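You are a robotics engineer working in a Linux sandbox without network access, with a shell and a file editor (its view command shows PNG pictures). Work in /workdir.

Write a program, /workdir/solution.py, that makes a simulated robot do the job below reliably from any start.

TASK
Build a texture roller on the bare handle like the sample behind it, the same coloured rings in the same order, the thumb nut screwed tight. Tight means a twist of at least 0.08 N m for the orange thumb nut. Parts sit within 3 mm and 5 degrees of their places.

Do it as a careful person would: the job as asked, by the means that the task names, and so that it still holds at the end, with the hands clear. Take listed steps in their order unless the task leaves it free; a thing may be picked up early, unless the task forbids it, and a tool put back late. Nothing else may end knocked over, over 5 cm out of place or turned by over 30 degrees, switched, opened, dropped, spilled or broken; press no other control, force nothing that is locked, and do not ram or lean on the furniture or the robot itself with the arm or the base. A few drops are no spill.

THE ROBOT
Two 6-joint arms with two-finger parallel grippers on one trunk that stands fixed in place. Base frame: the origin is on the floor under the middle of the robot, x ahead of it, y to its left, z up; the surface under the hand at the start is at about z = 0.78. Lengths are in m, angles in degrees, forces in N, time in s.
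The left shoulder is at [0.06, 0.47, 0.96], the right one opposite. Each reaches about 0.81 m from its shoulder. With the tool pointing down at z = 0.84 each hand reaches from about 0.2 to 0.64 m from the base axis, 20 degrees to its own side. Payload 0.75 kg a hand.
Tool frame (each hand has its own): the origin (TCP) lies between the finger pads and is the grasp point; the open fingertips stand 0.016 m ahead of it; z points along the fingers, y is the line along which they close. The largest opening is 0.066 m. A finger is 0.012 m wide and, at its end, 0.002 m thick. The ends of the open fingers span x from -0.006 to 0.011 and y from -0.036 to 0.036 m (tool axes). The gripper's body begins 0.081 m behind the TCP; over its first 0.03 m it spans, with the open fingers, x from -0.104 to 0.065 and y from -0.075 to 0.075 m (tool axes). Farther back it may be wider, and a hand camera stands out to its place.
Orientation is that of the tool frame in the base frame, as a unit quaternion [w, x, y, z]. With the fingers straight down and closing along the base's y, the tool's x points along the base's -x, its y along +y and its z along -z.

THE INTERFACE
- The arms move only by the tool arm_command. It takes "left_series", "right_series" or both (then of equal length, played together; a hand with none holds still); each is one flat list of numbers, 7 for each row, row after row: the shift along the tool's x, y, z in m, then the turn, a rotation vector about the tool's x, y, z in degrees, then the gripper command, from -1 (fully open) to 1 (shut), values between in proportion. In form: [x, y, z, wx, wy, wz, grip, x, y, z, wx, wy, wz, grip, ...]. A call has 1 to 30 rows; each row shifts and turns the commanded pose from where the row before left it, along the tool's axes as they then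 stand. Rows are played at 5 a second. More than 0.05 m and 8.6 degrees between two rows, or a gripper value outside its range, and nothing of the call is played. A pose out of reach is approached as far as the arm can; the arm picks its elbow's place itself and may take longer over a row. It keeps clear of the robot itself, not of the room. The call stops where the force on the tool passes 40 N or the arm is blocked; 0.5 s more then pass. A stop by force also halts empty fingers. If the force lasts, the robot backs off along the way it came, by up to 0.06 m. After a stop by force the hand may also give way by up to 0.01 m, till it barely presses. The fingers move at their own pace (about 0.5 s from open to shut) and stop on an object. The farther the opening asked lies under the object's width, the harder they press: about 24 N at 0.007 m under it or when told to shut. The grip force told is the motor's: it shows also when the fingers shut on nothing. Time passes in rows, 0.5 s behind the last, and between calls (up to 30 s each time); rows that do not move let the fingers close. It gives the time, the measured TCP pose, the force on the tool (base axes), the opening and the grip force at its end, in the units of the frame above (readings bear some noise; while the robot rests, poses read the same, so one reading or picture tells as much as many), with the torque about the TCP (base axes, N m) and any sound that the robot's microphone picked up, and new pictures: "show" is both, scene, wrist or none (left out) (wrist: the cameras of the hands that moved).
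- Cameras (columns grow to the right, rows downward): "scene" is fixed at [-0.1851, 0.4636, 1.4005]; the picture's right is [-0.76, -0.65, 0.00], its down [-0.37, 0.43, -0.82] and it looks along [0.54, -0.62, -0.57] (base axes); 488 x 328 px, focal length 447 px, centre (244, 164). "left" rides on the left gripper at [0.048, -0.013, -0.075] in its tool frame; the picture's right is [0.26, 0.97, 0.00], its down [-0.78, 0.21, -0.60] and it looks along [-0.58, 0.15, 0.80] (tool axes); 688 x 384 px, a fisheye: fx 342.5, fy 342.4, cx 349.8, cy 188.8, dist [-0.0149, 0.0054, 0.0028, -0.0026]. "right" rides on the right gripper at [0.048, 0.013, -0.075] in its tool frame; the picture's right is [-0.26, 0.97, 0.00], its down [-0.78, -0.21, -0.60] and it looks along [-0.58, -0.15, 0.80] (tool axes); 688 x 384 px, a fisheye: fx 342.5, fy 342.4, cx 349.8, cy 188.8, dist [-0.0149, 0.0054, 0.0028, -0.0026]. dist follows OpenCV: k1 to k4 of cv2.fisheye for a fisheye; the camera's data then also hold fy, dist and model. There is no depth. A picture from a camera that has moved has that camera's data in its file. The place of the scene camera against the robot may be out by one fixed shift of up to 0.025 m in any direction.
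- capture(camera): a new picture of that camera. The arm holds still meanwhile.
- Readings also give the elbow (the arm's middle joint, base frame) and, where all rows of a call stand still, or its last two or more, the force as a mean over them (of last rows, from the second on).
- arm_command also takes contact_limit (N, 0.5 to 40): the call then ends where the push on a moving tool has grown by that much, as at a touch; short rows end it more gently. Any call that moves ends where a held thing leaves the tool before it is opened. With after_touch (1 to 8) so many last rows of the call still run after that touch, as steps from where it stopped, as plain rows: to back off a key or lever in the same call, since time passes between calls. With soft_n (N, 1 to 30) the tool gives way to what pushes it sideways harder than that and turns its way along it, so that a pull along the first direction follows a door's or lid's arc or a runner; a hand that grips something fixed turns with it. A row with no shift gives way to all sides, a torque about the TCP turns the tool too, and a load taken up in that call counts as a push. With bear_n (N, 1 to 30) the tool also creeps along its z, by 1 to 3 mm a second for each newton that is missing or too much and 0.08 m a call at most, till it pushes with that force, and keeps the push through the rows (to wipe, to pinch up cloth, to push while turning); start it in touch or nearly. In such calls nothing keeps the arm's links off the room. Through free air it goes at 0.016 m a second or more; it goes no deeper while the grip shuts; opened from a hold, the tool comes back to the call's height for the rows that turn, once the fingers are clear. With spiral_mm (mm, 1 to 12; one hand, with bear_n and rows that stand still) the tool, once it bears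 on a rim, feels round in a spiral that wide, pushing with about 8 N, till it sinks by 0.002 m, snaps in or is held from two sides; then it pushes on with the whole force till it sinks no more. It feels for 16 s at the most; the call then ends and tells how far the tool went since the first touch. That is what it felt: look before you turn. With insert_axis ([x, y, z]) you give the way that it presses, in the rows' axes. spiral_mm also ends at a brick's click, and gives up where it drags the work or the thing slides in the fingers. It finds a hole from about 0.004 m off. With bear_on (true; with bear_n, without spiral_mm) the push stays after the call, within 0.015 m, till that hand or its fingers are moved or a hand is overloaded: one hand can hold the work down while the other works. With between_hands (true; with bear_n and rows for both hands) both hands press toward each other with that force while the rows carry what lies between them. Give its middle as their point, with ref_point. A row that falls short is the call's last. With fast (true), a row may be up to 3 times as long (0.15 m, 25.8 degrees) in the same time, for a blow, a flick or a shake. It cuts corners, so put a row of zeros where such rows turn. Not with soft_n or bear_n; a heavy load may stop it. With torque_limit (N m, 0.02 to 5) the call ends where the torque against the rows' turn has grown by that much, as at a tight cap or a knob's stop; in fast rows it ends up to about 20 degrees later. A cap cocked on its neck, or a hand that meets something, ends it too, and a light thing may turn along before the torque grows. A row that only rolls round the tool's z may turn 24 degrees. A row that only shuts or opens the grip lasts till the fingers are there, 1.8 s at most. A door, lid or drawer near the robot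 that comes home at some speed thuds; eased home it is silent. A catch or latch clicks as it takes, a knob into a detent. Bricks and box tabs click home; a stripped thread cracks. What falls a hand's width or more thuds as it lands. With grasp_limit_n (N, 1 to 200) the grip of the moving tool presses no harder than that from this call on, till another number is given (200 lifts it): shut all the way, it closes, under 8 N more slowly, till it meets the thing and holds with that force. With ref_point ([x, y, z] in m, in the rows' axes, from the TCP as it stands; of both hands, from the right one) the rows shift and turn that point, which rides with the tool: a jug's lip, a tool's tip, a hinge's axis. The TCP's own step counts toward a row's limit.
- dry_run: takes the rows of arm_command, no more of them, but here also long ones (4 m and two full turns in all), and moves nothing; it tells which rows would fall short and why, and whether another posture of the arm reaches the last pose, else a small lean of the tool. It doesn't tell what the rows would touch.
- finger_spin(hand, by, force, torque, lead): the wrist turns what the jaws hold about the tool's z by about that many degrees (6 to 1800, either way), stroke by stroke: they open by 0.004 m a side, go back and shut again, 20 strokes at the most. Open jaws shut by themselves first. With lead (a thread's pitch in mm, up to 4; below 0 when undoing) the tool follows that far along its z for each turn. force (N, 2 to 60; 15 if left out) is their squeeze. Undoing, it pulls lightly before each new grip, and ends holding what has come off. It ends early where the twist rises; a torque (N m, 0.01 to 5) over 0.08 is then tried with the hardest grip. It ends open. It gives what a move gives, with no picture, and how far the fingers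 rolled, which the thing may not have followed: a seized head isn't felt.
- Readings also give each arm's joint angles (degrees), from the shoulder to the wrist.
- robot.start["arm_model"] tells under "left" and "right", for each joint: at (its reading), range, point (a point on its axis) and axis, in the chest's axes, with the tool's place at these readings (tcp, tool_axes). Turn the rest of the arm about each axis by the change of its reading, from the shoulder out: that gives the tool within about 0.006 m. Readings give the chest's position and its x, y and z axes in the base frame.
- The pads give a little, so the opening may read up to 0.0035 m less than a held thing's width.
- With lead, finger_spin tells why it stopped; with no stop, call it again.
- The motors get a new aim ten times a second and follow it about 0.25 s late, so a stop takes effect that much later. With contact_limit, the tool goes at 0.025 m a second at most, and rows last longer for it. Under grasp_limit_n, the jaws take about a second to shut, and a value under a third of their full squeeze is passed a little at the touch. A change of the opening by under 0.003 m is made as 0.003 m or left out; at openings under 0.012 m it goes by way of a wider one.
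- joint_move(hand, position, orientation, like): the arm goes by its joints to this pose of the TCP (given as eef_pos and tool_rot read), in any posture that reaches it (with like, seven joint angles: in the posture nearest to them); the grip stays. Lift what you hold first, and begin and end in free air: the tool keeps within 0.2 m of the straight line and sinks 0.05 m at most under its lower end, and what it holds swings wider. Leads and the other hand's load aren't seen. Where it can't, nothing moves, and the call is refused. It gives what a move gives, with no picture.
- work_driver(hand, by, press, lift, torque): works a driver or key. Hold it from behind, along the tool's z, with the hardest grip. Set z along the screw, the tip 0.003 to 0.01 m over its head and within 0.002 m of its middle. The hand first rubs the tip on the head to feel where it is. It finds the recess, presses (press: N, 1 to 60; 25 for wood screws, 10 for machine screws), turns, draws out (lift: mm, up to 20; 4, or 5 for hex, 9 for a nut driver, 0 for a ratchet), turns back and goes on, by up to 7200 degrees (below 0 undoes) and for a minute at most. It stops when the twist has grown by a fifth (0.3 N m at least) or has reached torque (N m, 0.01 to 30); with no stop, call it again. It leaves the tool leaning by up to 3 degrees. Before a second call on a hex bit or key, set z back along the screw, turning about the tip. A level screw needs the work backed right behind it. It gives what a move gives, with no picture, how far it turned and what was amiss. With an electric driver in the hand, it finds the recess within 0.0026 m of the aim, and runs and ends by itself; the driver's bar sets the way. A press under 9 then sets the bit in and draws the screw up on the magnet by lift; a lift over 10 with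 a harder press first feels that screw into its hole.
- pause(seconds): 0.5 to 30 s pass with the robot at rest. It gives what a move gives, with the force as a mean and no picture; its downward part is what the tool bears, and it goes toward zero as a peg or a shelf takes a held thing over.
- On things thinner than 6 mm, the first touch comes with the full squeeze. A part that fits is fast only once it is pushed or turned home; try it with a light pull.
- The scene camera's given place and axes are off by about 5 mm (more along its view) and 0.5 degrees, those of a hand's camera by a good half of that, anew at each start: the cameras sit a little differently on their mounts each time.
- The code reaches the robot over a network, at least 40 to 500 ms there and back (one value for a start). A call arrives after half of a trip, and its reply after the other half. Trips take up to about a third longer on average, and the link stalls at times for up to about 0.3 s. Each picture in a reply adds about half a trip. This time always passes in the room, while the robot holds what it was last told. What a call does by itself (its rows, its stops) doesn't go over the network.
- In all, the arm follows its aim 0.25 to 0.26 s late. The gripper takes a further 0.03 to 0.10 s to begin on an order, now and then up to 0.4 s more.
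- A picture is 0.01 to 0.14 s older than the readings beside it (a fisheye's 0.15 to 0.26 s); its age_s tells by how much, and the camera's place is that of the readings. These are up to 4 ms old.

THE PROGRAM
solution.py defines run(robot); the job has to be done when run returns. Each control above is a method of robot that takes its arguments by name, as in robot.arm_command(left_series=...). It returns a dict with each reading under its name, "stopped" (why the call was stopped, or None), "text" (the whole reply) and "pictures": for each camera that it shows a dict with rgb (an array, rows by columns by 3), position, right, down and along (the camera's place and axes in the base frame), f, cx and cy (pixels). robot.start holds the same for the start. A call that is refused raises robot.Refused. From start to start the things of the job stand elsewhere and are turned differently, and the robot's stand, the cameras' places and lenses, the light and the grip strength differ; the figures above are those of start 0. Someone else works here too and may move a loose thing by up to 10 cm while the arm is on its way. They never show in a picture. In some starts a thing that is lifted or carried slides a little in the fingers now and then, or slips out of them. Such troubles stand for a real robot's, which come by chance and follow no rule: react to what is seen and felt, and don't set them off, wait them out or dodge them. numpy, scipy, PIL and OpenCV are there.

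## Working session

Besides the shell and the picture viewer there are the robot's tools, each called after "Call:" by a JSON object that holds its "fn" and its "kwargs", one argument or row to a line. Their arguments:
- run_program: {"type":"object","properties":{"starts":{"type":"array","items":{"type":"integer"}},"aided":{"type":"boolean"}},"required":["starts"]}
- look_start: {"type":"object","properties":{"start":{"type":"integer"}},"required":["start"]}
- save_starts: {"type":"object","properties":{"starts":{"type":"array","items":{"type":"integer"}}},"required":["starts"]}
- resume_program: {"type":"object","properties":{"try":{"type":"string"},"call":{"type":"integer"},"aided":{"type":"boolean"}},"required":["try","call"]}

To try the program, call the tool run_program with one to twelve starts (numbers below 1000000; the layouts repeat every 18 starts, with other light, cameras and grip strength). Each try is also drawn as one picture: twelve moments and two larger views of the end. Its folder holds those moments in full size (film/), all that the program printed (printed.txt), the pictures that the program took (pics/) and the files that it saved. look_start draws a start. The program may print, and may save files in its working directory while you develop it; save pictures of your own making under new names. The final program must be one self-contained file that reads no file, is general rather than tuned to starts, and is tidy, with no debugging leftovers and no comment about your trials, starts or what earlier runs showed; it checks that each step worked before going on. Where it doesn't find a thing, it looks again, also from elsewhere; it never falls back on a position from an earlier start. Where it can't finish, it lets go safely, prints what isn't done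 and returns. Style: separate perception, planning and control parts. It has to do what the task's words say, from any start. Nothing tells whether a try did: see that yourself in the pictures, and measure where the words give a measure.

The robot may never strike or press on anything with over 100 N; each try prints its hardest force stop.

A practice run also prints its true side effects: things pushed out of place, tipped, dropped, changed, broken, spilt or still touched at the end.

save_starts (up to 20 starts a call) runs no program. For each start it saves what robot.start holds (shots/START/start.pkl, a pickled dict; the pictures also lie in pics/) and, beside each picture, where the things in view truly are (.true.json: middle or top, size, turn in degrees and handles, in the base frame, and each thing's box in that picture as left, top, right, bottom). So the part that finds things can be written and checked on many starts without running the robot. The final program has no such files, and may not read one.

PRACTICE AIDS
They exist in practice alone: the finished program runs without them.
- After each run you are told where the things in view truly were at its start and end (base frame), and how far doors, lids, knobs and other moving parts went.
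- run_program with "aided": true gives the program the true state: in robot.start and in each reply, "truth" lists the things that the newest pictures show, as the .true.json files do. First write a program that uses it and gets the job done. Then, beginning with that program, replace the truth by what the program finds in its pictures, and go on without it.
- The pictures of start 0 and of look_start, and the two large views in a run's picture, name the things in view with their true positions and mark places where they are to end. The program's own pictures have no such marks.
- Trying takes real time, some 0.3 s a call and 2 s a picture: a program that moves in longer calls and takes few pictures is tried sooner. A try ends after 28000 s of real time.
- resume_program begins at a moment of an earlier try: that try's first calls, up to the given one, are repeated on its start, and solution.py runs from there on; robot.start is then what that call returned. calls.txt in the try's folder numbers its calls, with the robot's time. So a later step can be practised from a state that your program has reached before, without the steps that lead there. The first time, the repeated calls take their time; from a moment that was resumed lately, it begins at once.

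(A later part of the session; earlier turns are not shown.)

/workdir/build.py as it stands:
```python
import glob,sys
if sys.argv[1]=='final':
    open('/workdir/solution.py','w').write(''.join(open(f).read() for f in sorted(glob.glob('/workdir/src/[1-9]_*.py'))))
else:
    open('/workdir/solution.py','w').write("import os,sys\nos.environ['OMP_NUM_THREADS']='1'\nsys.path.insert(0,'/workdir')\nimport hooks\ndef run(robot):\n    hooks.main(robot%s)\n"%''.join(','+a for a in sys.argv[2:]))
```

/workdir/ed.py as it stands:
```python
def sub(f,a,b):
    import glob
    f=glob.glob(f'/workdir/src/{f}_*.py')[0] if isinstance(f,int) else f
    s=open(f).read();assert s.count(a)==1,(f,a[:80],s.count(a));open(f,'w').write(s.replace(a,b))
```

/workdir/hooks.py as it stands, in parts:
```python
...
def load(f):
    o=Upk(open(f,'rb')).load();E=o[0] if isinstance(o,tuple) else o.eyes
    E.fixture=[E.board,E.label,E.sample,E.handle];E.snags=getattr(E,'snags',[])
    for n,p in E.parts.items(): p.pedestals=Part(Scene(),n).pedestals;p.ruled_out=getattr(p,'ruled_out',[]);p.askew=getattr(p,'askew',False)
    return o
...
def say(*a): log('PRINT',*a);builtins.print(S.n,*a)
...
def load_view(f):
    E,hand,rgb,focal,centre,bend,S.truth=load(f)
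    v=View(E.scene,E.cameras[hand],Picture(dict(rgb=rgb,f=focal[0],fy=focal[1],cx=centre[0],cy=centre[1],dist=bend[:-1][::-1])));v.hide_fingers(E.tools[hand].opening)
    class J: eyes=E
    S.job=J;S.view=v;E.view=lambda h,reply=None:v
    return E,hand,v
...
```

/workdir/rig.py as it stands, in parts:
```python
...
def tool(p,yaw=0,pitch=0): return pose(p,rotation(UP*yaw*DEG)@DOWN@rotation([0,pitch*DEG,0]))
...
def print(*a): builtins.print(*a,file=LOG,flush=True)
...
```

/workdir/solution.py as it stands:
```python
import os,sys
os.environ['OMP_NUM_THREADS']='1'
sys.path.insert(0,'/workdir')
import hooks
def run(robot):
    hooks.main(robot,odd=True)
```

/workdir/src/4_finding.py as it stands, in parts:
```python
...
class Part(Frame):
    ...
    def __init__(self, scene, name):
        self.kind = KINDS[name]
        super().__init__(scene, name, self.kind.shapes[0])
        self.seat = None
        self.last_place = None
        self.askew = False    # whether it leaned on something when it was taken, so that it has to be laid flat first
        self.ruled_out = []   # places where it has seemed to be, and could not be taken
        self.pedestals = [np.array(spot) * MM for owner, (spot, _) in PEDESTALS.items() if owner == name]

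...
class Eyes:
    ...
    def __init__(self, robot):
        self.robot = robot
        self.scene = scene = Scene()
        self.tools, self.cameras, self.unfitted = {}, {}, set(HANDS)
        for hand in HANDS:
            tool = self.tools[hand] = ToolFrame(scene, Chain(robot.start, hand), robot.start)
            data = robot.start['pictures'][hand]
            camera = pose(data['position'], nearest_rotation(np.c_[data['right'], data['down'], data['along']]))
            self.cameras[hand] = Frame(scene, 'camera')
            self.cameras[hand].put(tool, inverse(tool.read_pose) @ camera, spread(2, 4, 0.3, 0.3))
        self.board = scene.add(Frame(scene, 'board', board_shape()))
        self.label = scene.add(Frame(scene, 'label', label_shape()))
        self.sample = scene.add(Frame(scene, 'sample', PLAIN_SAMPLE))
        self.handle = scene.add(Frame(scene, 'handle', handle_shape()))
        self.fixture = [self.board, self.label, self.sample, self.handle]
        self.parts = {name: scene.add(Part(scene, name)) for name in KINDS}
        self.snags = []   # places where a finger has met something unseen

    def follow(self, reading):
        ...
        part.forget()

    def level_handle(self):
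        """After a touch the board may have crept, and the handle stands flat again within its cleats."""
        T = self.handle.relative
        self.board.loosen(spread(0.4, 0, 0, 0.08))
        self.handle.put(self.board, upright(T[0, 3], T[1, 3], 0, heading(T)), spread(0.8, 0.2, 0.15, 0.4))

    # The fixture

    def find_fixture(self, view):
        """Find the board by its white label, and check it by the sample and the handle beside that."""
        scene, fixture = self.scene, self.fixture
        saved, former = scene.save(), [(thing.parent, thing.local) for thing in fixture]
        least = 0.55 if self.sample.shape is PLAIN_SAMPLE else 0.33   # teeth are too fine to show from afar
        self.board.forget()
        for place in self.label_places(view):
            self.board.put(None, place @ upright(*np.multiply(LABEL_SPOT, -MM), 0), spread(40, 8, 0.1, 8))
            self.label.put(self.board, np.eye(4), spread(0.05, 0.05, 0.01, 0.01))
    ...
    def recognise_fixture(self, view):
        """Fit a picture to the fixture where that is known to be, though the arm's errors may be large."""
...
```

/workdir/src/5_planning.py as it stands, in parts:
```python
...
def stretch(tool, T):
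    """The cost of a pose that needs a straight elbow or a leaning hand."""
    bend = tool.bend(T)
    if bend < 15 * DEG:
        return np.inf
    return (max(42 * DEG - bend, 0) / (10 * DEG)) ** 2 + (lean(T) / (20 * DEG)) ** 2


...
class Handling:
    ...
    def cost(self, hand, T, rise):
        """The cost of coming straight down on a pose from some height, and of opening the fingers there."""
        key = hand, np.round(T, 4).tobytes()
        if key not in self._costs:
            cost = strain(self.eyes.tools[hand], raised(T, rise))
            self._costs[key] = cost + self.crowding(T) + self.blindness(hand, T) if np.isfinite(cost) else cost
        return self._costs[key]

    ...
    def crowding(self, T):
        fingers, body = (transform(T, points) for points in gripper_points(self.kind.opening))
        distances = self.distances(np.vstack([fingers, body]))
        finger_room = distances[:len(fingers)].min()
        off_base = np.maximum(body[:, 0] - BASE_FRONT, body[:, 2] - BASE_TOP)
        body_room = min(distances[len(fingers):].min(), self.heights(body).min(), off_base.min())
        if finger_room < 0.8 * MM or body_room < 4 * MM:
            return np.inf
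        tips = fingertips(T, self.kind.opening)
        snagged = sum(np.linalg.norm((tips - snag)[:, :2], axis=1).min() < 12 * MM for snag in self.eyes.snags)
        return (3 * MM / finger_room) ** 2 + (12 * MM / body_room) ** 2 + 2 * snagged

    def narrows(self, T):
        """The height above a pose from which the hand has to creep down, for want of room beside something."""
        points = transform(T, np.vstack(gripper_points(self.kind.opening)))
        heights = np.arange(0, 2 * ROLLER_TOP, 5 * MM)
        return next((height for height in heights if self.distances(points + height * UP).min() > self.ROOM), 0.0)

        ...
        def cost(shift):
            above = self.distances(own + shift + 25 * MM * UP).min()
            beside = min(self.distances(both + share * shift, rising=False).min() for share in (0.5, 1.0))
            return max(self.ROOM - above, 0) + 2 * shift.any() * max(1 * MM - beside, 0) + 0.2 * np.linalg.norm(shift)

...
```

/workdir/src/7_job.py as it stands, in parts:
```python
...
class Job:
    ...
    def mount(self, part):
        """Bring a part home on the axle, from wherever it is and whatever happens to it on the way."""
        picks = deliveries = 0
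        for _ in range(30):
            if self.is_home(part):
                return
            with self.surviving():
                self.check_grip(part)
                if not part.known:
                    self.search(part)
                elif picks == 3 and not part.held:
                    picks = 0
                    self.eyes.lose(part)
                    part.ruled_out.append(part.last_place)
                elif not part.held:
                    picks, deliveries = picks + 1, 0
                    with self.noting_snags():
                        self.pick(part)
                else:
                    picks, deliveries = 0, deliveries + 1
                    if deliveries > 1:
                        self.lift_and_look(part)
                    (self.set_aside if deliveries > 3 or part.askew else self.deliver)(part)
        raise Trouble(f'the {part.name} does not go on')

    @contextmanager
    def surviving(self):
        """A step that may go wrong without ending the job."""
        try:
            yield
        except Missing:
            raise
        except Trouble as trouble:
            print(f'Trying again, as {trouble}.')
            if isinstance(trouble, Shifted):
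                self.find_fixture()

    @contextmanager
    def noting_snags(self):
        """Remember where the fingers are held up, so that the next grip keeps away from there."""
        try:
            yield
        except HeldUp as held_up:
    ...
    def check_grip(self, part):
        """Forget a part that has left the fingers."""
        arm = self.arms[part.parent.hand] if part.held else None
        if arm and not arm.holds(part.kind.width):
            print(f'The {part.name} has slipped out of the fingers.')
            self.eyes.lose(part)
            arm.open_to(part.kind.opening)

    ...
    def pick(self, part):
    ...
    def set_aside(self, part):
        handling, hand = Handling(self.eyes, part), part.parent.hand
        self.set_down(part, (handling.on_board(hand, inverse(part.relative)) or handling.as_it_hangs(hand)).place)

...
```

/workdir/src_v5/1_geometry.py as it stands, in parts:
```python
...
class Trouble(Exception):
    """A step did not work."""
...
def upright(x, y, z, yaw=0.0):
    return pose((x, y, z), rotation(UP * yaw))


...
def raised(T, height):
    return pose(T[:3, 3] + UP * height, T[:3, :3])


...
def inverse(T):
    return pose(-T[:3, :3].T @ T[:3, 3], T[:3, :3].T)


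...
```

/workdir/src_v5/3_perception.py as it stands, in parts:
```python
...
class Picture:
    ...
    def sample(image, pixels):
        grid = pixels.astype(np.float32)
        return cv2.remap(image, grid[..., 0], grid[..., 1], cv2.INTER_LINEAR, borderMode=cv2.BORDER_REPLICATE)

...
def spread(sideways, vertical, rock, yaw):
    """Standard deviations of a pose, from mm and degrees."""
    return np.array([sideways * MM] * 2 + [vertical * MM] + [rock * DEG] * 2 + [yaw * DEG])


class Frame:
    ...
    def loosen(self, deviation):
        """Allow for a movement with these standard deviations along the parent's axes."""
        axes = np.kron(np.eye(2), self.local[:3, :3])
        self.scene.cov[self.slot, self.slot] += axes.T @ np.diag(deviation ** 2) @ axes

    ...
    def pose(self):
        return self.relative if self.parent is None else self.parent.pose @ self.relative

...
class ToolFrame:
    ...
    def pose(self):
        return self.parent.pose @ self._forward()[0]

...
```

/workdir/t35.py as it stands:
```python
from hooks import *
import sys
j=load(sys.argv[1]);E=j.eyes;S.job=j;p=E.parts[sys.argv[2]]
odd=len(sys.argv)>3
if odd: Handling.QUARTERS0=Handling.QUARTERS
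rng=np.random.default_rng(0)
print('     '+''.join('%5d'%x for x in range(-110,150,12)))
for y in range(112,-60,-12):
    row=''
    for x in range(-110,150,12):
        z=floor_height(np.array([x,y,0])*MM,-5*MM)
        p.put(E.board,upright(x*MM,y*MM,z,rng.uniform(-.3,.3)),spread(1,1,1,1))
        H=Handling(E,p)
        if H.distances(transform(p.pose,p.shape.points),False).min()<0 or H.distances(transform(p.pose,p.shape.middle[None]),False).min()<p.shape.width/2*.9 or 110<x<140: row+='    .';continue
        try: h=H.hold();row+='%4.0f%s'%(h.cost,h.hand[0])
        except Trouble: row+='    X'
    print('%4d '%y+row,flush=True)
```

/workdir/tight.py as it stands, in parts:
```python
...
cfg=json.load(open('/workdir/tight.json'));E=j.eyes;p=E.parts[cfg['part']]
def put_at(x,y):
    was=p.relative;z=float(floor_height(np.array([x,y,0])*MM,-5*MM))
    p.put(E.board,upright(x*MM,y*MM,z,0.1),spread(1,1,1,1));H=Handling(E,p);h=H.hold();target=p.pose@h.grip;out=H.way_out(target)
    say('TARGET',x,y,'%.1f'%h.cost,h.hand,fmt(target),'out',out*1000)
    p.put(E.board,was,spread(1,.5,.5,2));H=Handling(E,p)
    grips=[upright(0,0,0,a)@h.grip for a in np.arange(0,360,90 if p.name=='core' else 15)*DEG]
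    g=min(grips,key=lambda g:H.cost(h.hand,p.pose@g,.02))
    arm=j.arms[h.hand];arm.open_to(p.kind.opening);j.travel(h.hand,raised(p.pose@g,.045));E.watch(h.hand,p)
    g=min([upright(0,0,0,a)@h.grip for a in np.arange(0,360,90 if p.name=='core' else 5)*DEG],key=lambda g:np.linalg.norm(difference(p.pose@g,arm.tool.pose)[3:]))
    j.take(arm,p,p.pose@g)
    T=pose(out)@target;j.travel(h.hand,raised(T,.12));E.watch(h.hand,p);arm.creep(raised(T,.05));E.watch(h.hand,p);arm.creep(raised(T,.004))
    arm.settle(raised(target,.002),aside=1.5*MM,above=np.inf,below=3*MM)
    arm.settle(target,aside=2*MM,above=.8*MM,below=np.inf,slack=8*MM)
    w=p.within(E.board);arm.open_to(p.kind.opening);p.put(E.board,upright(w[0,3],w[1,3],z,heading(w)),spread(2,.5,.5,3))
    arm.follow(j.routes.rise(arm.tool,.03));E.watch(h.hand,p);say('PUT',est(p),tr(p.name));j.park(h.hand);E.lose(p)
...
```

View /workdir/v/m.jpg

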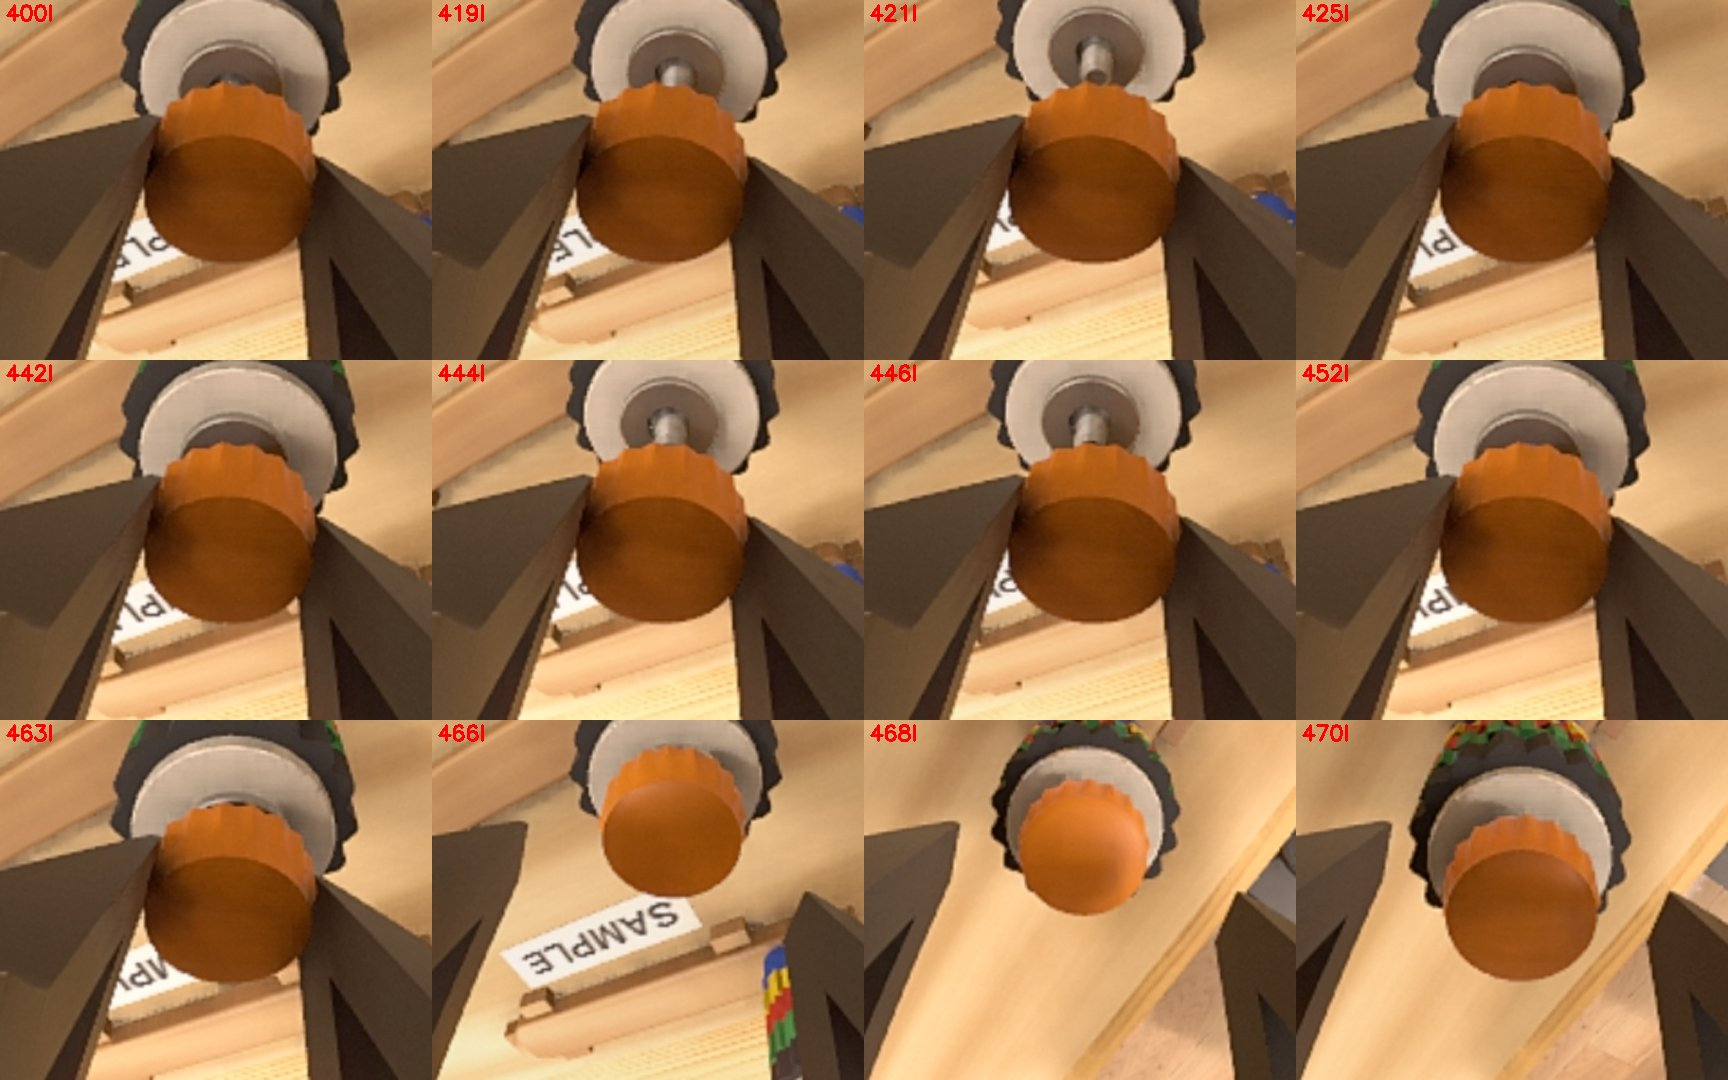

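```bash
cd /workdir; python - <<'E'
from ed import sub
sub(6,"if (self.tool.read_pose - self.command)[2, 3] > self.MOST_LEAD:","if (self.tool.read_pose - self.command)[2, 3] > 1.5 * self.MOST_LEAD:")
E
(python replay.py 044_start1400 > /dev/null 2>&1 &  python replay.py 044_start1405 > /dev/null 2>&1; wait); for s in 1400 1405; do sed -n '/mount washer/,$p' runs/044_start$s/replay/log.txt | grep "watch\|PRINT\|hold" | cut -c1-170 | head -40; done
```

```text
 306     0        hold 8.4 right [ 482. -138.  811.] yaw45 lean20 -> 7.2 board [-96.  24.   0.] yaw0 lean0 tool [429.  54. 803.] yaw45 lean20
 310     0        watch True washer[board] [ -45.  -168.1] z7.9 yaw-0 tilt0.1 b0.99 fix0.65 
 310     0        hold 8.5 right [ 483. -138.  811.] yaw45 lean20 -> 7.2 board [-96.  24.   0.] yaw0 lean0 tool [430.  54. 803.] yaw46 lean20
 312     0          watch True washer[board] [ -44.8 -168.2] z7.8 yaw0 tilt0.2 b0.84 fix0.69 
 317     0          watch True washer[right] [-93.9  15.2] z35.3 yaw-15 tilt0.2 inhand[ 3.8 -0.  14.2] b0.71 fix0.56 
 317     0    PRINT Trying again, as the washer has swung in the fingers.
 318     0  PRINT Traceback (most recent call last):
    self.eyes.watch(tool.hand, part)
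  File "/workdir/src/4_finding.py", line 207, in watch
 318     0  PRINT end cpu 60
 334     0        hold 3.4 left [374. -91. 811.] yaw-60 lean20 -> 1.9 handle [ 0.  0. 95.] yaw15 lean0 tool [371. 117. 898.] yaw-46 lean20
 338     0        watch True washer[board] [ -45.1 -168.4] z8.1 yaw-0 tilt0.1 b0.91 fix0.69 
 338     0        hold 3.4 left [374. -92. 811.] yaw-61 lean20 -> 1.9 handle [ 0.  0. 95.] yaw15 lean0 tool [371. 117. 898.] yaw-46 lean20
 340     0          watch True washer[board] [ -45.1 -168. ] z8.0 yaw0 tilt0.1 b0.99 fix0.74 
 345     0          watch True washer[left] [-47.8  36.5] z126.7 yaw15 tilt1.3 axle[ 1.5 -4.2] inhand[ 3.6  0.4 14. ] b0.88 fix0.57 
 357     0          watch True washer[left] [-48.8  40.9] z107.0 yaw16 tilt1.4 axle[0.5 0.2] inhand[ 3.6  0.3 14. ] b0.86 fix0.56 
 369     0          watch True washer[left] [-48.3  39.7] z94.4 yaw15 tilt0.9 axle[ 1.  -0.9] inhand[ 3.6  0.3 13.9] b0.73 fix0.57 
 372     0          watch True washer[handle] [-49.6  40.6] z88.3 yaw1 tilt1.5 axle[-0.4  0.1] b0.87 fix0.65 
 372     0        hold 4.9 right [ 381. -188.  808.] yaw45 lean0 -> 4.9 board [-96. -72.   0.] yaw-60 lean0 tool [328.   3. 808.] yaw-15 lean0
 377     0        watch True nut[board] [ -40.4 -266.5] z0.3 yaw0 tilt0.1 b1.05 fix0.66 
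 377     0        hold 4.9 right [ 381. -188.  809.] yaw45 lean0 -> 4.9 board [-96. -72.   0.] yaw-60 lean0 tool [328.   3. 808.] yaw-15 lean0
 379     0          watch True nut[board] [ -40.6 -266.4] z0.2 yaw0 tilt0.0 b1.03 fix0.66 
 386     0          watch True nut[right] [-93.8 -69.6] z31.6 yaw-60 tilt0.6 inhand[ 2.7 -0.  18.5] b0.95 fix0.64 
 392     0        hold 0.3 left [328.   3. 809.] yaw-15 lean0 -> 0.1 handle [ 0.  0. 98.] yaw-90 lean0 tool [374. 114. 907.] yaw-45 lean0
 395     0        watch True nut[board] [-97.  -72.8] z0.3 yaw-61 tilt0.1 b1.11 fix0.64 
 395     0        hold 0.3 left [326.   1. 809.] yaw-32 lean0 -> 0.1 handle [ 0.  0. 98.] yaw-75 lean0 tool [374. 114. 907.] yaw-45 lean0
 397     0          watch True nut[board] [-97.1 -72.6] z0.2 yaw-62 tilt0.1 b1.06 fix0.66 
 403     0          watch True nut[left] [-49.7  38.4] z121.0 yaw-75 tilt1.0 axle[-0.6 -1.8] inhand[ 3.7 -0.  19.9] b0.85 fix0.66 
 410     0          watch True nut[left] [-49.4  39.5] z107.7 yaw-75 tilt0.6 axle[-0.2 -0.8] inhand[ 3.8  0.  19.9] b0.88 fix0.69 
 426     0          watch True nut[left] [-50.6  40.1] z110.7 yaw-75 tilt0.9 axle[-1.5 -0.1] inhand[ 3.7  0.  19.9] b0.87 fix0.69 
 426     0    PRINT Trying again, as the nut has not gone over the axle.
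 428     0        watch True nut[left] [-48.3  36.7] z121.5 yaw-76 tilt0.8 axle[ 0.7 -3.4] inhand[ 3.7  0.1 20. ] b0.86 fix0.64 
 431     0          watch True nut[left] [-49.4  40.2] z106.6 yaw-76 tilt0.5 axle[-0.4  0.1] inhand[ 3.8  0.  19.9] b0.88 fix0.69 
 449     0          watch True nut[left] [-48.4  38.7] z101.5 yaw-75 tilt0.4 axle[ 0.6 -1.4] inhand[ 3.8  0.1 19.9] b0.85 fix0.69 
 451     0          watch True nut[left] [-49.8  40.2] z110.8 yaw-75 tilt1.6 axle[-1.   0.2] inhand[ 3.8  0.  19.9] b0.89 fix0.70 
 451     0    PRINT Trying again, as the nut has not gone over the axle.
 453     0        watch True nut[left] [-48.3  37.7] z121.6 yaw-75 tilt0.5 axle[ 0.6 -2.3] inhand[ 4.   0.1 19.7] b0.83 fix0.66 
 456     0          watch True nut[left] [-49.3  40.5] z109.4 yaw-75 tilt0.8 axle[-0.5  0.5] inhand[ 4.   0.1 19.8] b0.91 fix0.70 
 466     0          watch True nut[left] [-49.2  40.4] z97.6 yaw-75 tilt1.0 axle[-0.3  0.5] inhand[ 4.   0.  19.8] b0.93 fix0.69 
 469     0          watch True nut[left] [-54.5  44.1] z112.5 yaw-77 tilt29.2 axle[-3.1  1.8] inhand[ 5.5 -1.1 23.8] b0.71 fix0.60 
 469     0    PRINT Trying again, as the nut has not gone over the axle.
 471     0        watch True nut[left] [-43.   28.7] z118.3 yaw78 tilt5.8 axle[  6.3 -11.1] inhand[12.7 -3.4 25.3] b0.70 fix0.65 
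 473     0          watch True nut[left] [-46.7  37. ] z108.3 yaw69 tilt30.9 axle[2.6 1.1] inhand[-0.7 -2.6 24.2] b0.90 fix0.64 
 473     0    PRINT Trying again, as the nut has swung in the fingers.
 493     0        watch True nut[left] [-49.9  39.2] z98.5 yaw71 tilt1.0 axle[ 0.2 -0.5] inhand[ 0.7 -0.5 19.3] b1.07 fix0.66 
 500     0          watch True nut[left] [-49.8  39.1] z97.9 yaw71 tilt0.7 axle[ 0.2 -0.7] inhand[ 1.9 -1.1 20.4] b1.03 fix0.65 
 500     0    PRINT Trying again, as the nut has swung in the fingers.
 511     0        watch True nut[left] [-49.7  39.5] z96.4 yaw71 tilt0.7 axle[-0.  -0.3] inhand[ 2.3 -0.6 19.6] b0.92 fix0.65 
 526     0          watch True nut[left] [-49.4  38.7] z96.8 yaw72 tilt1.3 axle[ 0.3 -1.2] inhand[ 2.3 -1.5 21.4] b0.99 fix0.65 
 526     0    PRINT Trying again, as the nut has swung in the fingers.
```

```bash
cd /workdir; cat > t37.py <<'E'
from hooks import *
d='runs/044_start1403/replay/'
for f in sorted(glob.glob(d+'view_01[3-9]*.pkl'))[1:16]:
    out=[]
    E,hand,v=load_view(f);out.append(E.recognise_fixture(v))
    for dx,dy,a in ((0,0,0),(.03,-.04,.1),(.008,.004,0)):
        E,hand,v=load_view(f);true=E.board.pose;E.board.local=upright(dx,dy,0,0)@E.board.local@upright(0,0,0,a)
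        r=E.recognise_fixture(v) if dx else None
        e=np.linalg.norm((E.board.pose-true)[:3,3])*1000
        r2=None if r else E.find_fixture(v)
        out.append((r,r2,round(np.linalg.norm((E.board.pose-true)[:3,3])*1000,1)))
    print(f[-15:],out,flush=True)
E
time python t37.py
```

```text
_0136_right.pkl [True, (None, True, np.float64(6.4)), (False, True, np.float64(6.4)), (True, None, np.float64(8.0))]
_0138_right.pkl [True, (None, True, np.float64(2.5)), (False, True, np.float64(2.5)), (True, None, np.float64(9.0))]
_0141_right.pkl [True, (None, True, np.float64(2.0)), (False, True, np.float64(2.0)), (True, None, np.float64(11.0))]
_0143_right.pkl [True, (None, True, np.float64(4.8)), (False, True, np.float64(4.8)), (True, None, np.float64(8.3))]
w_0148_left.pkl [True, (None, True, np.float64(2.7)), (False, True, np.float64(2.7)), (True, None, np.float64(9.2))]
w_0150_left.pkl [False, (None, False, np.float64(0.0)), (False, False, np.float64(47.7)), (False, False, np.float64(8.9))]
w_0152_left.pkl [True, (None, False, np.float64(0.0)), (False, False, np.float64(47.7)), (False, False, np.float64(8.9))]
_0156_right.pkl [True, (None, True, np.float64(3.8)), (False, True, np.float64(3.8)), (True, None, np.float64(8.1))]
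_0158_right.pkl [True, (None, False, np.float64(0.0)), (False, False, np.float64(47.7)), (True, None, np.float64(8.4))]
_0160_right.pkl [True, (None, False, np.float64(0.0)), (False, False, np.float64(47.7)), (True, None, np.float64(8.0))]
_0163_right.pkl [True, (None, False, np.float64(0.0)), (False, False, np.float64(47.7)), (True, None, np.float64(8.3))]
_0165_right.pkl [True, (None, True, np.float64(8.3)), (False, True, np.float64(8.3)), (True, None, np.float64(8.3))]
_0167_right.pkl [True, (None, True, np.float64(4.4)), (False, True, np.float64(4.4)), (True, None, np.float64(9.2))]
_0169_right.pkl [True, (None, True, np.float64(8.2)), (False, True, np.float64(8.2)), (True, None, np.float64(8.3))]
w_0173_left.pkl [False, (None, False, np.float64(0.0)), (False, False, np.float64(47.7)), (False, False, np.float64(8.9))]
real	0m34.788s
user	1m3.679s
sys	0m0.279s
```

```bash
cd /workdir; cat > t34.py <<'E'
from ed import sub
sub(7,'''                    with self.noting_snags():
                        self.pick(part)
''','''                    self.pick(part)
''')
sub(7,'''    @contextmanager
    def noting_snags(self):
        """Remember where the fingers are held up, so that the next grip keeps away from there."""
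        try:
            yield
        except HeldUp as held_up:
            self.eyes.snags.extend(held_up.fingertips)
            raise

''','')
sub(7,'''            with self.surviving():
                self.check_grip(part)''','''            with self.surviving(part):
                self.check_grip(part)''')
sub(7,"            with self.surviving():\n","            with self.surviving(nut):\n")
sub(7,'''    def surviving(self):
        """A step that may go wrong without ending the job."""
''','''    def surviving(self, part):
        """A step with a part that may go wrong without ending the job."""
''')
sub(7,'''            if isinstance(trouble, Shifted):
                self.find_fixture()
''','''            if isinstance(trouble, HeldUp) and not part.held:
                part.snags.extend(trouble.fingertips)
                self.eyes.allow_for_knock()
            elif isinstance(trouble, Shifted):
                self.eyes.allow_for_knock()
                self.find_fixture()
''')
sub(4,"        self.snags = []   # places where a finger has met something unseen\n","")
sub(4,"        self.pedestals = [","        self.snags = []       # places where a finger has met something on the way to it\n        self.pedestals = [")
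sub(5,"for snag in self.eyes.snags)","for snag in self.part.snags)")
sub(4,'''    # The fixture

''','''    def allow_for_knock(self):
        """The board may have been pushed a little, and the sample and the handle within their cleats."""
        self.level_handle()
        self.board.loosen(spread(3, 0, 0, 0.6))
        self.sample.loosen(spread(0.8, 0, 0, 0.4))

    # The fixture

''')
sub('hooks.py',"p.askew=getattr(p,'askew',False)","p.askew=getattr(p,'askew',False);p.snags=getattr(p,'snags',[])")
sub('tight.py',"    g=min(grips,key=lambda g:H.cost(h.hand,p.pose@g,.02))\n","""    g=min(grips,key=lambda g:H.cost(h.hand,p.pose@g,.02))
    if not np.isfinite(H.cost(h.hand,p.pose@g,.02)): raise Trouble('script: cannot take with that grip')
""")
sub('tight.py',"    put_at(x,y)\n","""    try: put_at(x,y)
    except Trouble as t:
        say('SCRIPT',t)
        if p.held: j.set_aside(p)
        continue
""")
E
python t34.py; echo '{"part":"yellow","spots":[[45,66],[104,82],[22,52],[-2,40],[-84,62]]}' > tight.json; python build.py dev "state='/workdir/runs/045_start1403/job_yellow_92.pkl'" "script='tight.py'"
```

```text
(no output)
```

Call:
{"fn": "resume_program", "kwargs": {
  "try": "045_start1403",
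  "call": 92,
  "aided": true
}}

```text
start 1403: the program ran to its end; ended at 632 s after 322 calls; force stops 0; side effects: none; picture: runs/050_start1403/film.png
truly, at the start (base frame, m): square core middle [0.487, -0.005, 0.822], turned -91.0 degrees; blue texture ring middle [0.468, 0.203, 0.795], turned -90.0 degrees; yellow texture ring middle [0.546, 0.123, 0.795], turned -90.0 degrees; red texture ring middle [0.39, 0.203, 0.795], turned -90.0 degrees; green texture ring middle [0.39, 0.123, 0.795], turned -90.0 degrees; black texture ring middle [0.546, 0.203, 0.795], turned -90.0 degrees; white end disc middle [0.518, -0.257, 0.799], turned -90.0 degrees; steel washer middle [0.423, -0.193, 0.798], turned -90.0 degrees; orange thumb nut middle [0.496, -0.345, 0.787], turned -7.0 degrees; purple texture ring middle [0.468, 0.123, 0.795], turned -90.0 degrees; bare roller handle middle [0.418, -0.053, 0.84], turned -90.0 degrees; roller board middle [0.468, -0.025, 0.79], turned -90.0 degrees; sample roller middle [0.546, -0.049, 0.842], turned -90.0 degrees; black marker middle [0.653, -0.298, 0.788], turned -137.0 degrees
truly, at the end (base frame, m): square core middle [0.419, 0.014, 0.84], turned -149.0 degrees; blue texture ring middle [0.419, 0.013, 0.818], turned -149.0 degrees; yellow texture ring middle [0.47, 0.214, 0.795], turned 75.0 degrees; red texture ring middle [0.391, 0.202, 0.795], turned -90.0 degrees; green texture ring middle [0.391, 0.122, 0.795], turned -90.0 degrees; black texture ring middle [0.547, 0.202, 0.795], turned -90.0 degrees; white end disc middle [0.518, -0.258, 0.799], turned -90.0 degrees; steel washer middle [0.423, -0.194, 0.798], turned -90.0 degrees; orange thumb nut middle [0.496, -0.345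, 0.787], turned -7.0 degrees; purple texture ring middle [0.469, 0.122, 0.795], turned -90.0 degrees; bare roller handle middle [0.419, -0.053, 0.84], turned -90.0 degrees
92 TARGET 45 66 7.0 left [513.  45. 807.] yaw-54 lean20 out [-8.   13.86  0.  ]
163 PUT yellow[board] [43.5 63.2] z-0.2 yaw5 tilt0.0 TRUE [43. 63.] z[ 0. 12.] yaw-85.0 tilt0
192 AFTER 0 {'bare roller handle': (0, [0.419, -0.053, 0.84]), 'sample roller': (0, [0.547, -0.05, 0.842])}
192 TARGET 104 82 10.3 left [573.  64. 806.] yaw-84 lean30 out [6.93 4.   0.  ]
203 SCRIPT the left hand cannot reach its goal
210 TARGET 22 52 17.5 left [490.  33. 806.] yaw-69 lean30 out [0. 0. 0.]
275 PUT yellow[board] [23.3 52.4] z-0.2 yaw156 tilt0.1 TRUE [23. 52.] z[ 0. 12.] yaw66.0 tilt0
335 AFTER 2 {'bare roller handle': (0, [0.419, -0.053, 0.84]), 'sample roller': (0, [0.547, -0.05, 0.842])}
335 TARGET -2 40 13.3 left [458.  20. 805.] yaw171 lean20 out [8. 0. 0.]
405 SCRIPT the left hand is held up
412 TARGET -84 62 3.3 right [380.  41. 808.] yaw6 lean20 out [-8.   13.86  0.  ]
412 SCRIPT script: cannot take with that grip
414 end cpu 40
```

```bash
cd /workdir; ./lg 050_start1403 163 192 'stock' | cut -c1-170 | tail -22;  ./lg 050_start1403 275 412 'stock' | cut -c1-170; awk '$1>=392 && $1<=405' runs/050_start1403/steps.txt
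```

```text
169 watch True yellow[board] [43.7 63.3] z-0.0 yaw5 tilt0.1 b1.03 fix0.59 TRUE [43 63] z[0 12] yaw-85.0 tilt0
169 pick yellow
169 hold 7.2 left [513 42 806] yaw-55 lean20 -> 1.1 handle [0 0 75] yaw31 lean0 tool [420 16 882] yaw-29 lean20
170 travel left [513 42 851] yaw-55 lean20
172 watch True yellow[board] [43.6 63.2] z-0.2 yaw5 tilt0.1 b1.25 fix0.64 TRUE [43 63] z[0 12] yaw-85.0 tilt0
172 hold 7.2 left [513 42 806] yaw-55 lean20 -> 1.1 handle [0 0 75] yaw31 lean0 tool [420 16 882] yaw-29 lean20
172 take left yellow [513 42 806] yaw-55 lean20
174 watch True yellow[board] [43.5 63.2] z-0.2 yaw5 tilt0.2 b1.20 fix0.64 TRUE [43 63] z[0 12] yaw-85.0 tilt0
174 settled 0 [1.7 0.7 6.5] q[42 51 55 7 55 -16]
176 settled 1 [-0.6 0.7 0.4] q[42 53 56 7 53 -17]
177 shut 43.4
184 settled 7 [-0 1.3 -0.1] q[41 49 63 8 50 -18]
184 set_aside yellow
184 set_down yellow [0 240 0] yaw75 lean0
184 travel left [467 217 832] yaw15 lean20
187 watch True yellow[left] [-0 237.7] z29.8 yaw74 tilt0.7 inhand[5.5 0 19.7] b1.15 fix0.72 TRUE [0 238] z[29 42] yaw-16.0 tilt1
187 settled 0 [0 -2.3 14.8] q[38 28 97 -21 45 66]
189 settled 1 [-1.9 1.6 0.4] q[38 31 98 -23 43 68]
192 PRINT AFTER 0 {'bare roller handle': (0, [0.419, -0.053, 0.84]), 'sample roller': (0, [0.547, -0.05, 0.842])}
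192 hold 10.3 left [573 64 806] yaw-84 lean30 -> 2.9 handle [0 0 75] yaw31 lean0 tool [419 19 881] yaw-59 lean30
192 PRINT TARGET 104 82 10.3 left [573 64 806] yaw-84 lean30 out [6.93 4 0 ]
192 travel left [470 221 851] yaw-150 lean30
275 watch True yellow[board] [23.3 52.4] z-0.2 yaw156 tilt0.1 b1.19 fix0.65 TRUE [23 52] z[0 12] yaw66.0 tilt0
275 PRINT PUT yellow[board] [23.3 52.4] z-0.2 yaw156 tilt0.1 TRUE [23 52] z[0 12] yaw66.0 tilt0
276 mount yellow
276 search yellow
276 travel left [432 53 972] yaw0 lean10
279 find True yellow[board] [23.4 52.5] z-0.0 yaw-24 tilt0.1 b1.03 TRUE [23 52] z[0 12] yaw66.0 tilt0
279 confirm yellow 0.8
279 travel right [427 -31 972] yaw35 lean15
283 watch True yellow[board] [23.4 52.5] z-0.1 yaw-24 tilt0.1 b0.95 fix0.62 TRUE [23 52] z[0 12] yaw66.0 tilt0
283 pick yellow
283 hold 15.0 left [491 31 807] yaw-69 lean20 -> 1.2 handle [0 0 75] yaw31 lean0 tool [418 16 882] yaw-14 lean20
284 travel left [491 31 897] yaw-69 lean20
299 settled 12 [0.2 0.7 1.9] q[42 48 53 11 63 -31]
307 settled 8 [0.1 0.2 0.5] q[42 49 55 12 59 -32]
308 watch True yellow[board] [23.3 52.3] z-0.3 yaw-24 tilt0.1 b1.18 fix0.67 TRUE [23 52] z[0 12] yaw66.0 tilt0
308 hold 16.4 left [492 29 807] yaw-39 lean10 -> 0.5 handle [0 0 75] yaw-59 lean0 tool [419 15 882] yaw-74 lean10
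308 travel left [492 29 852] yaw-39 lean10
310 watch True yellow[board] [23.5 52.5] z-0.3 yaw-24 tilt0.1 b1.19 fix0.60 TRUE [23 52] z[0 12] yaw66.0 tilt0
310 hold 14.3 left [492 30 807] yaw-39 lean10 -> 0.5 handle [0 0 75] yaw-59 lean0 tool [419 15 883] yaw-74 lean10
310 take left yellow [492 30 807] yaw-39 lean10
320 settled 10 [0.3 0.6 1.3] q[46 59 37 -0 75 6]
321 watch True yellow[board] [23.4 52.5] z-0.3 yaw-24 tilt0.1 b1.23 fix0.64 TRUE [23 52] z[0 12] yaw66.0 tilt0
321 settled 0 [1.3 0.7 8.7] q[46 59 37 -0 75 6]
324 settled 2 [-1 -0.4 0.6] q[46 61 39 0 72 6]
325 shut 43.3
325 set_aside yellow
325 set_down yellow [0 240 0] yaw-15 lean0
325 travel left [467 218 833] yaw-29 lean10
327 watch True yellow[left] [0 236.8] z31.1 yaw-16 tilt1.0 inhand[3.8 0.1 19.2] b1.20 fix0.71 TRUE [0 237] z[30 43] yaw74.0 tilt1
328 settled 1 [-1.5 -1.2 14.5] q[32 29 94 1 49 1]
332 settled 3 [-0.3 0.2 0.6] q[32 32 94 1 45 2]
335 PRINT AFTER 2 {'bare roller handle': (0, [0.419, -0.053, 0.84]), 'sample roller': (0, [0.547, -0.05, 0.842])}
335 hold 13.3 left [458 20 805] yaw171 lean20 -> 1.7 handle [0 0 75] yaw-59 lean0 tool [417 24 880] yaw106 lean20
335 PRINT TARGET -2 40 13.3 left [458 20 805] yaw171 lean20 out [8 0 0]
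335 travel left [474 217 850] yaw-15 lean20
337 watch True yellow[board] [-0.3 240.5] z0.1 yaw-15 tilt0.2 b1.25 fix0.74 TRUE [0 240] z[0 12] yaw75.0 tilt0
337 take left yellow [474 217 805] yaw-15 lean20
339 watch True yellow[board] [-0.2 240.5] z0.0 yaw-15 tilt0.1 b1.28 fix0.67 TRUE [0 240] z[0 12] yaw75.0 tilt0
339 settled 0 [0.8 0.4 5.6] q[29 51 56 6 93 13]
342 settled 2 [-0.2 -0.3 0.6] q[29 52 57 6 90 13]
343 shut 43.7
343 travel left [466 20 925] yaw171 lean20
346 watch True yellow[left] [3.6 40.2] z123.8 yaw171 tilt0.2 inhand[1.1 0.1 18.7] b1.33 fix0.57 TRUE [3 40] z[123 135] yaw-99.0 tilt0
360 settled 14 [0.2 -0.3 1.6] q[52 48 47 -13 71 -135]
371 settled 11 [-0.2 0.6 1.7] q[52 49 51 -14 67 -134]
377 settled 6 [0.5 -0.5 -0.6] q[52 50 52 -14 64 -133]
378 watch True yellow[left] [7.6 38.7] z48.8 yaw170 tilt0.3 inhand[1 0.1 18.7] b1.34 fix0.70 TRUE [7 39] z[49 61] yaw-100.0 tilt0
390 settled 12 [0.6 0.3 -0.3] q[52 52 53 -14 61 -132]
405 PRINT SCRIPT the left hand is held up
405 set_aside yellow
405 set_down yellow [0 240 0] yaw-15 lean0
405 travel left [471 218 830] yaw-14 lean20
408 watch True yellow[left] [0.3 239.3] z30.1 yaw-15 tilt0.8 inhand[1.1 0.1 18.7] b1.31 fix0.75 TRUE [0 239] z[28 41] yaw75.0 tilt1
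408 settled 0 [0.3 -0.8 15.1] q[29 50 56 6 94 13]
411 settled 2 [0.8 0.5 0.4] q[29 53 56 6 91 13]
412 hold 3.3 right [380 41 808] yaw6 lean20 -> 1.1 handle [0 0 75] yaw31 lean0 tool [416 18 883] yaw31 lean20
412 PRINT TARGET -84 62 3.3 right [380 41 808] yaw6 lean20 out [-8 13.86 0 ]
412 PRINT SCRIPT script: cannot take with that grip
412 withdraw
392 left [ 0.6 -0.6 12. ] lag [-0.   1.1 -1.6] F [2.3, -2.0, 2.6]
393 left [ 1.4  0.6 10.7] lag [-1.1  0.2 -2.9] F [2.1, -2.0, 2.4]
394 left [-0.1  0.5  8.9] lag [-0.6 -0.1 -3.6] F [-0.3, -0.6, 2.7]
395 left [-0.9  0.7  6. ] lag [ 0.2 -0.6 -3.2] F [-3.8, 4.2, 2.2]
396 left [-0.6  0.7  3.2] lag [ 0.6 -1.1 -2.9] F [-4.5, 5.9, 2.4]
397 left [ 0.8 -0.1  3.1] lag [-0.4 -0.8 -5. ] F [-6.3, 7.6, 5.7]
398 left [ 1.4 -0.2  3. ] lag [-1.6 -0.7 -7.1] F [-5.9, 7.5, 6.1]
399 left [1.7 0.2 3. ] lag [-2.8 -0.8 -9.1] F [-9.4, 11.9, 6.7]
400 left [1.8 0.2 3. ] lag [ -4.1  -0.9 -11.1] F [-8.1, 12.4, 9.4]
401 left [ 2.6 -0.7  3.2] lag [ -6.3  -0.2 -13.3] F [1.6, -1.0, 11.7]
402 left [ 3.1 -1.1  3.5] lag [ -8.6   0.6 -15.7] F [4.5, -3.9, 14.2]
403 left [ 0.8 -0.4  3. ] lag [ -8.4   0.6 -15.4] F [4.6, -4.3, 13.6]
404 left [-0.2  0.2  2.7] lag [ -8.    0.3 -17.2] F [-5.4, 10.1, 12.1]
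405 left [0.1 0.4 2.8] lag [-0.3 -0.2 -0.1] F [7.4, -9.7, 4.8]
```

```bash
cd /workdir; cat > t34.py <<'E'
from ed import sub
sub(5,'''            if abs(T[2, 1]) > 0.35 or T[2, 2] > -0.5 or cost + stretch(self.eyes.tools[hand], T) >= best.cost:
                continue
            cost += self.cost(hand, T, 20 * MM)
            grip = inverse(part.pose) @ T
            placement = self.placement(hand, grip) if cost < best.cost else None
''','''            tool = self.eyes.tools[hand]
            if abs(T[2, 1]) > 0.35 or T[2, 2] > -0.5 or cost + stretch(tool, T) >= best.cost:
                continue
            cost += self.cost(hand, T, 20 * MM)
            if cost >= best.cost or np.isinf(stretch(tool, raised(T, self.narrows(T)))):
                continue
            grip = inverse(part.pose) @ T
            placement = self.placement(hand, grip)
''')
sub(5,'''            cost = ((T - ideal)[2, 3] / (2 * MM)) ** 2 + self.DETOUR * (kind.square and yaw not in self.QUARTERS)
''','''            slantwise = kind.square and yaw not in self.QUARTERS
            cost = ((T - ideal)[2, 3] / (2 * MM)) ** 2 + 4 * slantwise
''')
E
python t34.py; python t35.py runs/045_start1403/job_nut_287.pkl nut & python t35.py runs/045_start1403/job_black_195.pkl black > v/b.txt; wait; cat v/b.txt
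```

```text
      -110  -98  -86  -74  -62  -50  -38  -26  -14   -2   10   22   34   46   58   70   82   94  106  118  130  142
 112    1l   1l   1l   1l   1l   1l   2l   2l   1l   2l   2l   2l   2l   2l   2l   3l   3l   3l   3l    .    .  11l
 100    1l   1l   1l   1l   1l   2l   2l   1l   1l   2l   3l   2l   2l   2l   3l   3l   3l   4l   5l    .    .  23l
  88    1l   1l   2l   2l   2l   2l   2l   2l   2l   3l   3l   3l   3l   3l   3l   3l   3l   6l   7l    .    .  26l
  76    1l   1l   2l   2l   2l   3l   3l   2l   2l   4l   3l   3l   3l   3l   3l   4l   7l   8l  10l    .    .  30l
  64    1l   2l   2l   3l    .    .    .   4l   6l   8l   6l   4l   4l   5l    .    .    .    .    X    .    .  34l
  52    2l   2l   3l    .    .    .    .    .    X  14l  10l   7l    X    X    .    .    .    .    X    .    .    X
  40    2l   2l   3l    .    .    .    .    .    X    X  13l  18r    X    X    .    .    .    .    X    .    .    X
  28    2l   2l   3r    .    .    .    .    .    X  20r  10r   7r    X    X    .    .    .    .    .    .    .    X
  16    2l   2l   3l    .    .    .    .    .    X  19r   7r   7r    X    .    .    .    .    .    .    .    .    X
   4    2l   2l   3r    .    .    .    .    .    X  10r   4r   4r   5r    .    .    .    .    .    .    .    .  36r
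  -8    2l   2l   3r    .    .    .    .    .  21r   3r   3r   3r   3r    X    .    .    .    .    .    .    .  23r
 -20    2r   2r   3r    .    .    .    .    .  10r   3r   3r   3r   3r    X    .    .    .    .    X    .    .  27r
 -32    2l   2r   3r    .    .    .    .    .   7r   3r   3r   2r   3r   8r    .    .    .    .    X    .    .  14r
 -44    2r   2r   3r    .    .    .    .    .   5r   3r   2r   2r   2r   6r    .    .    .    .    X    .    .   8r
 -56    2r   3r   3r    .    .    .    .    .   3r   3r   2r   2r   2r   6r    .    .    .    .  12r    .    .   7r
      -110  -98  -86  -74  -62  -50  -38  -26  -14   -2   10   22   34   46   58   70   82   94  106  118  130  142
 112    1l   2l   2l   2l   2l   6l   3l    .    .    .    .    .   3l   5l   3l   5l   3l   6l   8l    .    .  22l
 100    1l   1l   2l   2l   2l   2l   2l   2l   3l   3l   3l   3l   3l   3l   3l   3l   3l   8l   8l    .    .  28l
  88    1l   2l   2l   2l   2l   2l   2l   2l   3l   4l   3l   4l   3l   3l   5l   7l   8l  10l  11l    .    .  32l
  76    1l   2l   3l    .    .    .    .   7l   3l   4l   4l   4l   3l   5l    .    .    .    .  16l    .    .  34l
  64    1l   2l   3l    .    .    .    .    .   6l  10l  11l   9l   9l    .    .    .    .    .    .    .    .    X
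  52    2l   2l   3r    .    .    .    .    .    .    X  15l    X    X    .    .    .    .    .    .    .    .    X
  40    2l   2l   3l    .    .    .    .    .    .  14l    X    X    X    .    .    .    .    .    .    .    .    X
  28    2l   2l    .    .    .    .    .    .    .    X    X    X    X    .    .    .    .    .    .    .    .    X
  16    2l   2l    .    .    .    .    .    .    .    X  22r    X    .    .    .    .    .    .    .    .    .    X
   4    2l   2l    .    .    .    .    .    .    .    X   6r  10r    .    .    .    .    .    .    .    .    .    X
  -8    2l   3l    .    .    .    .    .    .    .  18r   4r   4r  18r    .    .    .    .    .    .    .    .  36r
 -20    3r   3l   3r    .    .    .    .    .    .  12r   4r   5r   7r    .    .    .    .    .    .    .    .  33r
 -32    3r   3r    .    .    .    .    .    .    .   9r   3r   5r   7r    .    .    .    .    .    .    .    .  29r
 -44    3r   3r    .    .    .    .    .    .    .   5r   3r   3r   7r    .    .    .    .    .    .    .    .  17r
 -56    3r   3r    .    .    .    .    .    .    .   5r   3r   3r   6r    .    .    .    .    .    .    .    .  15r
```

```bash
cd /workdir; python build.py dev "drop='yellow black washer nut'" "share=(.55,1)"
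```

```text
(no output)
```

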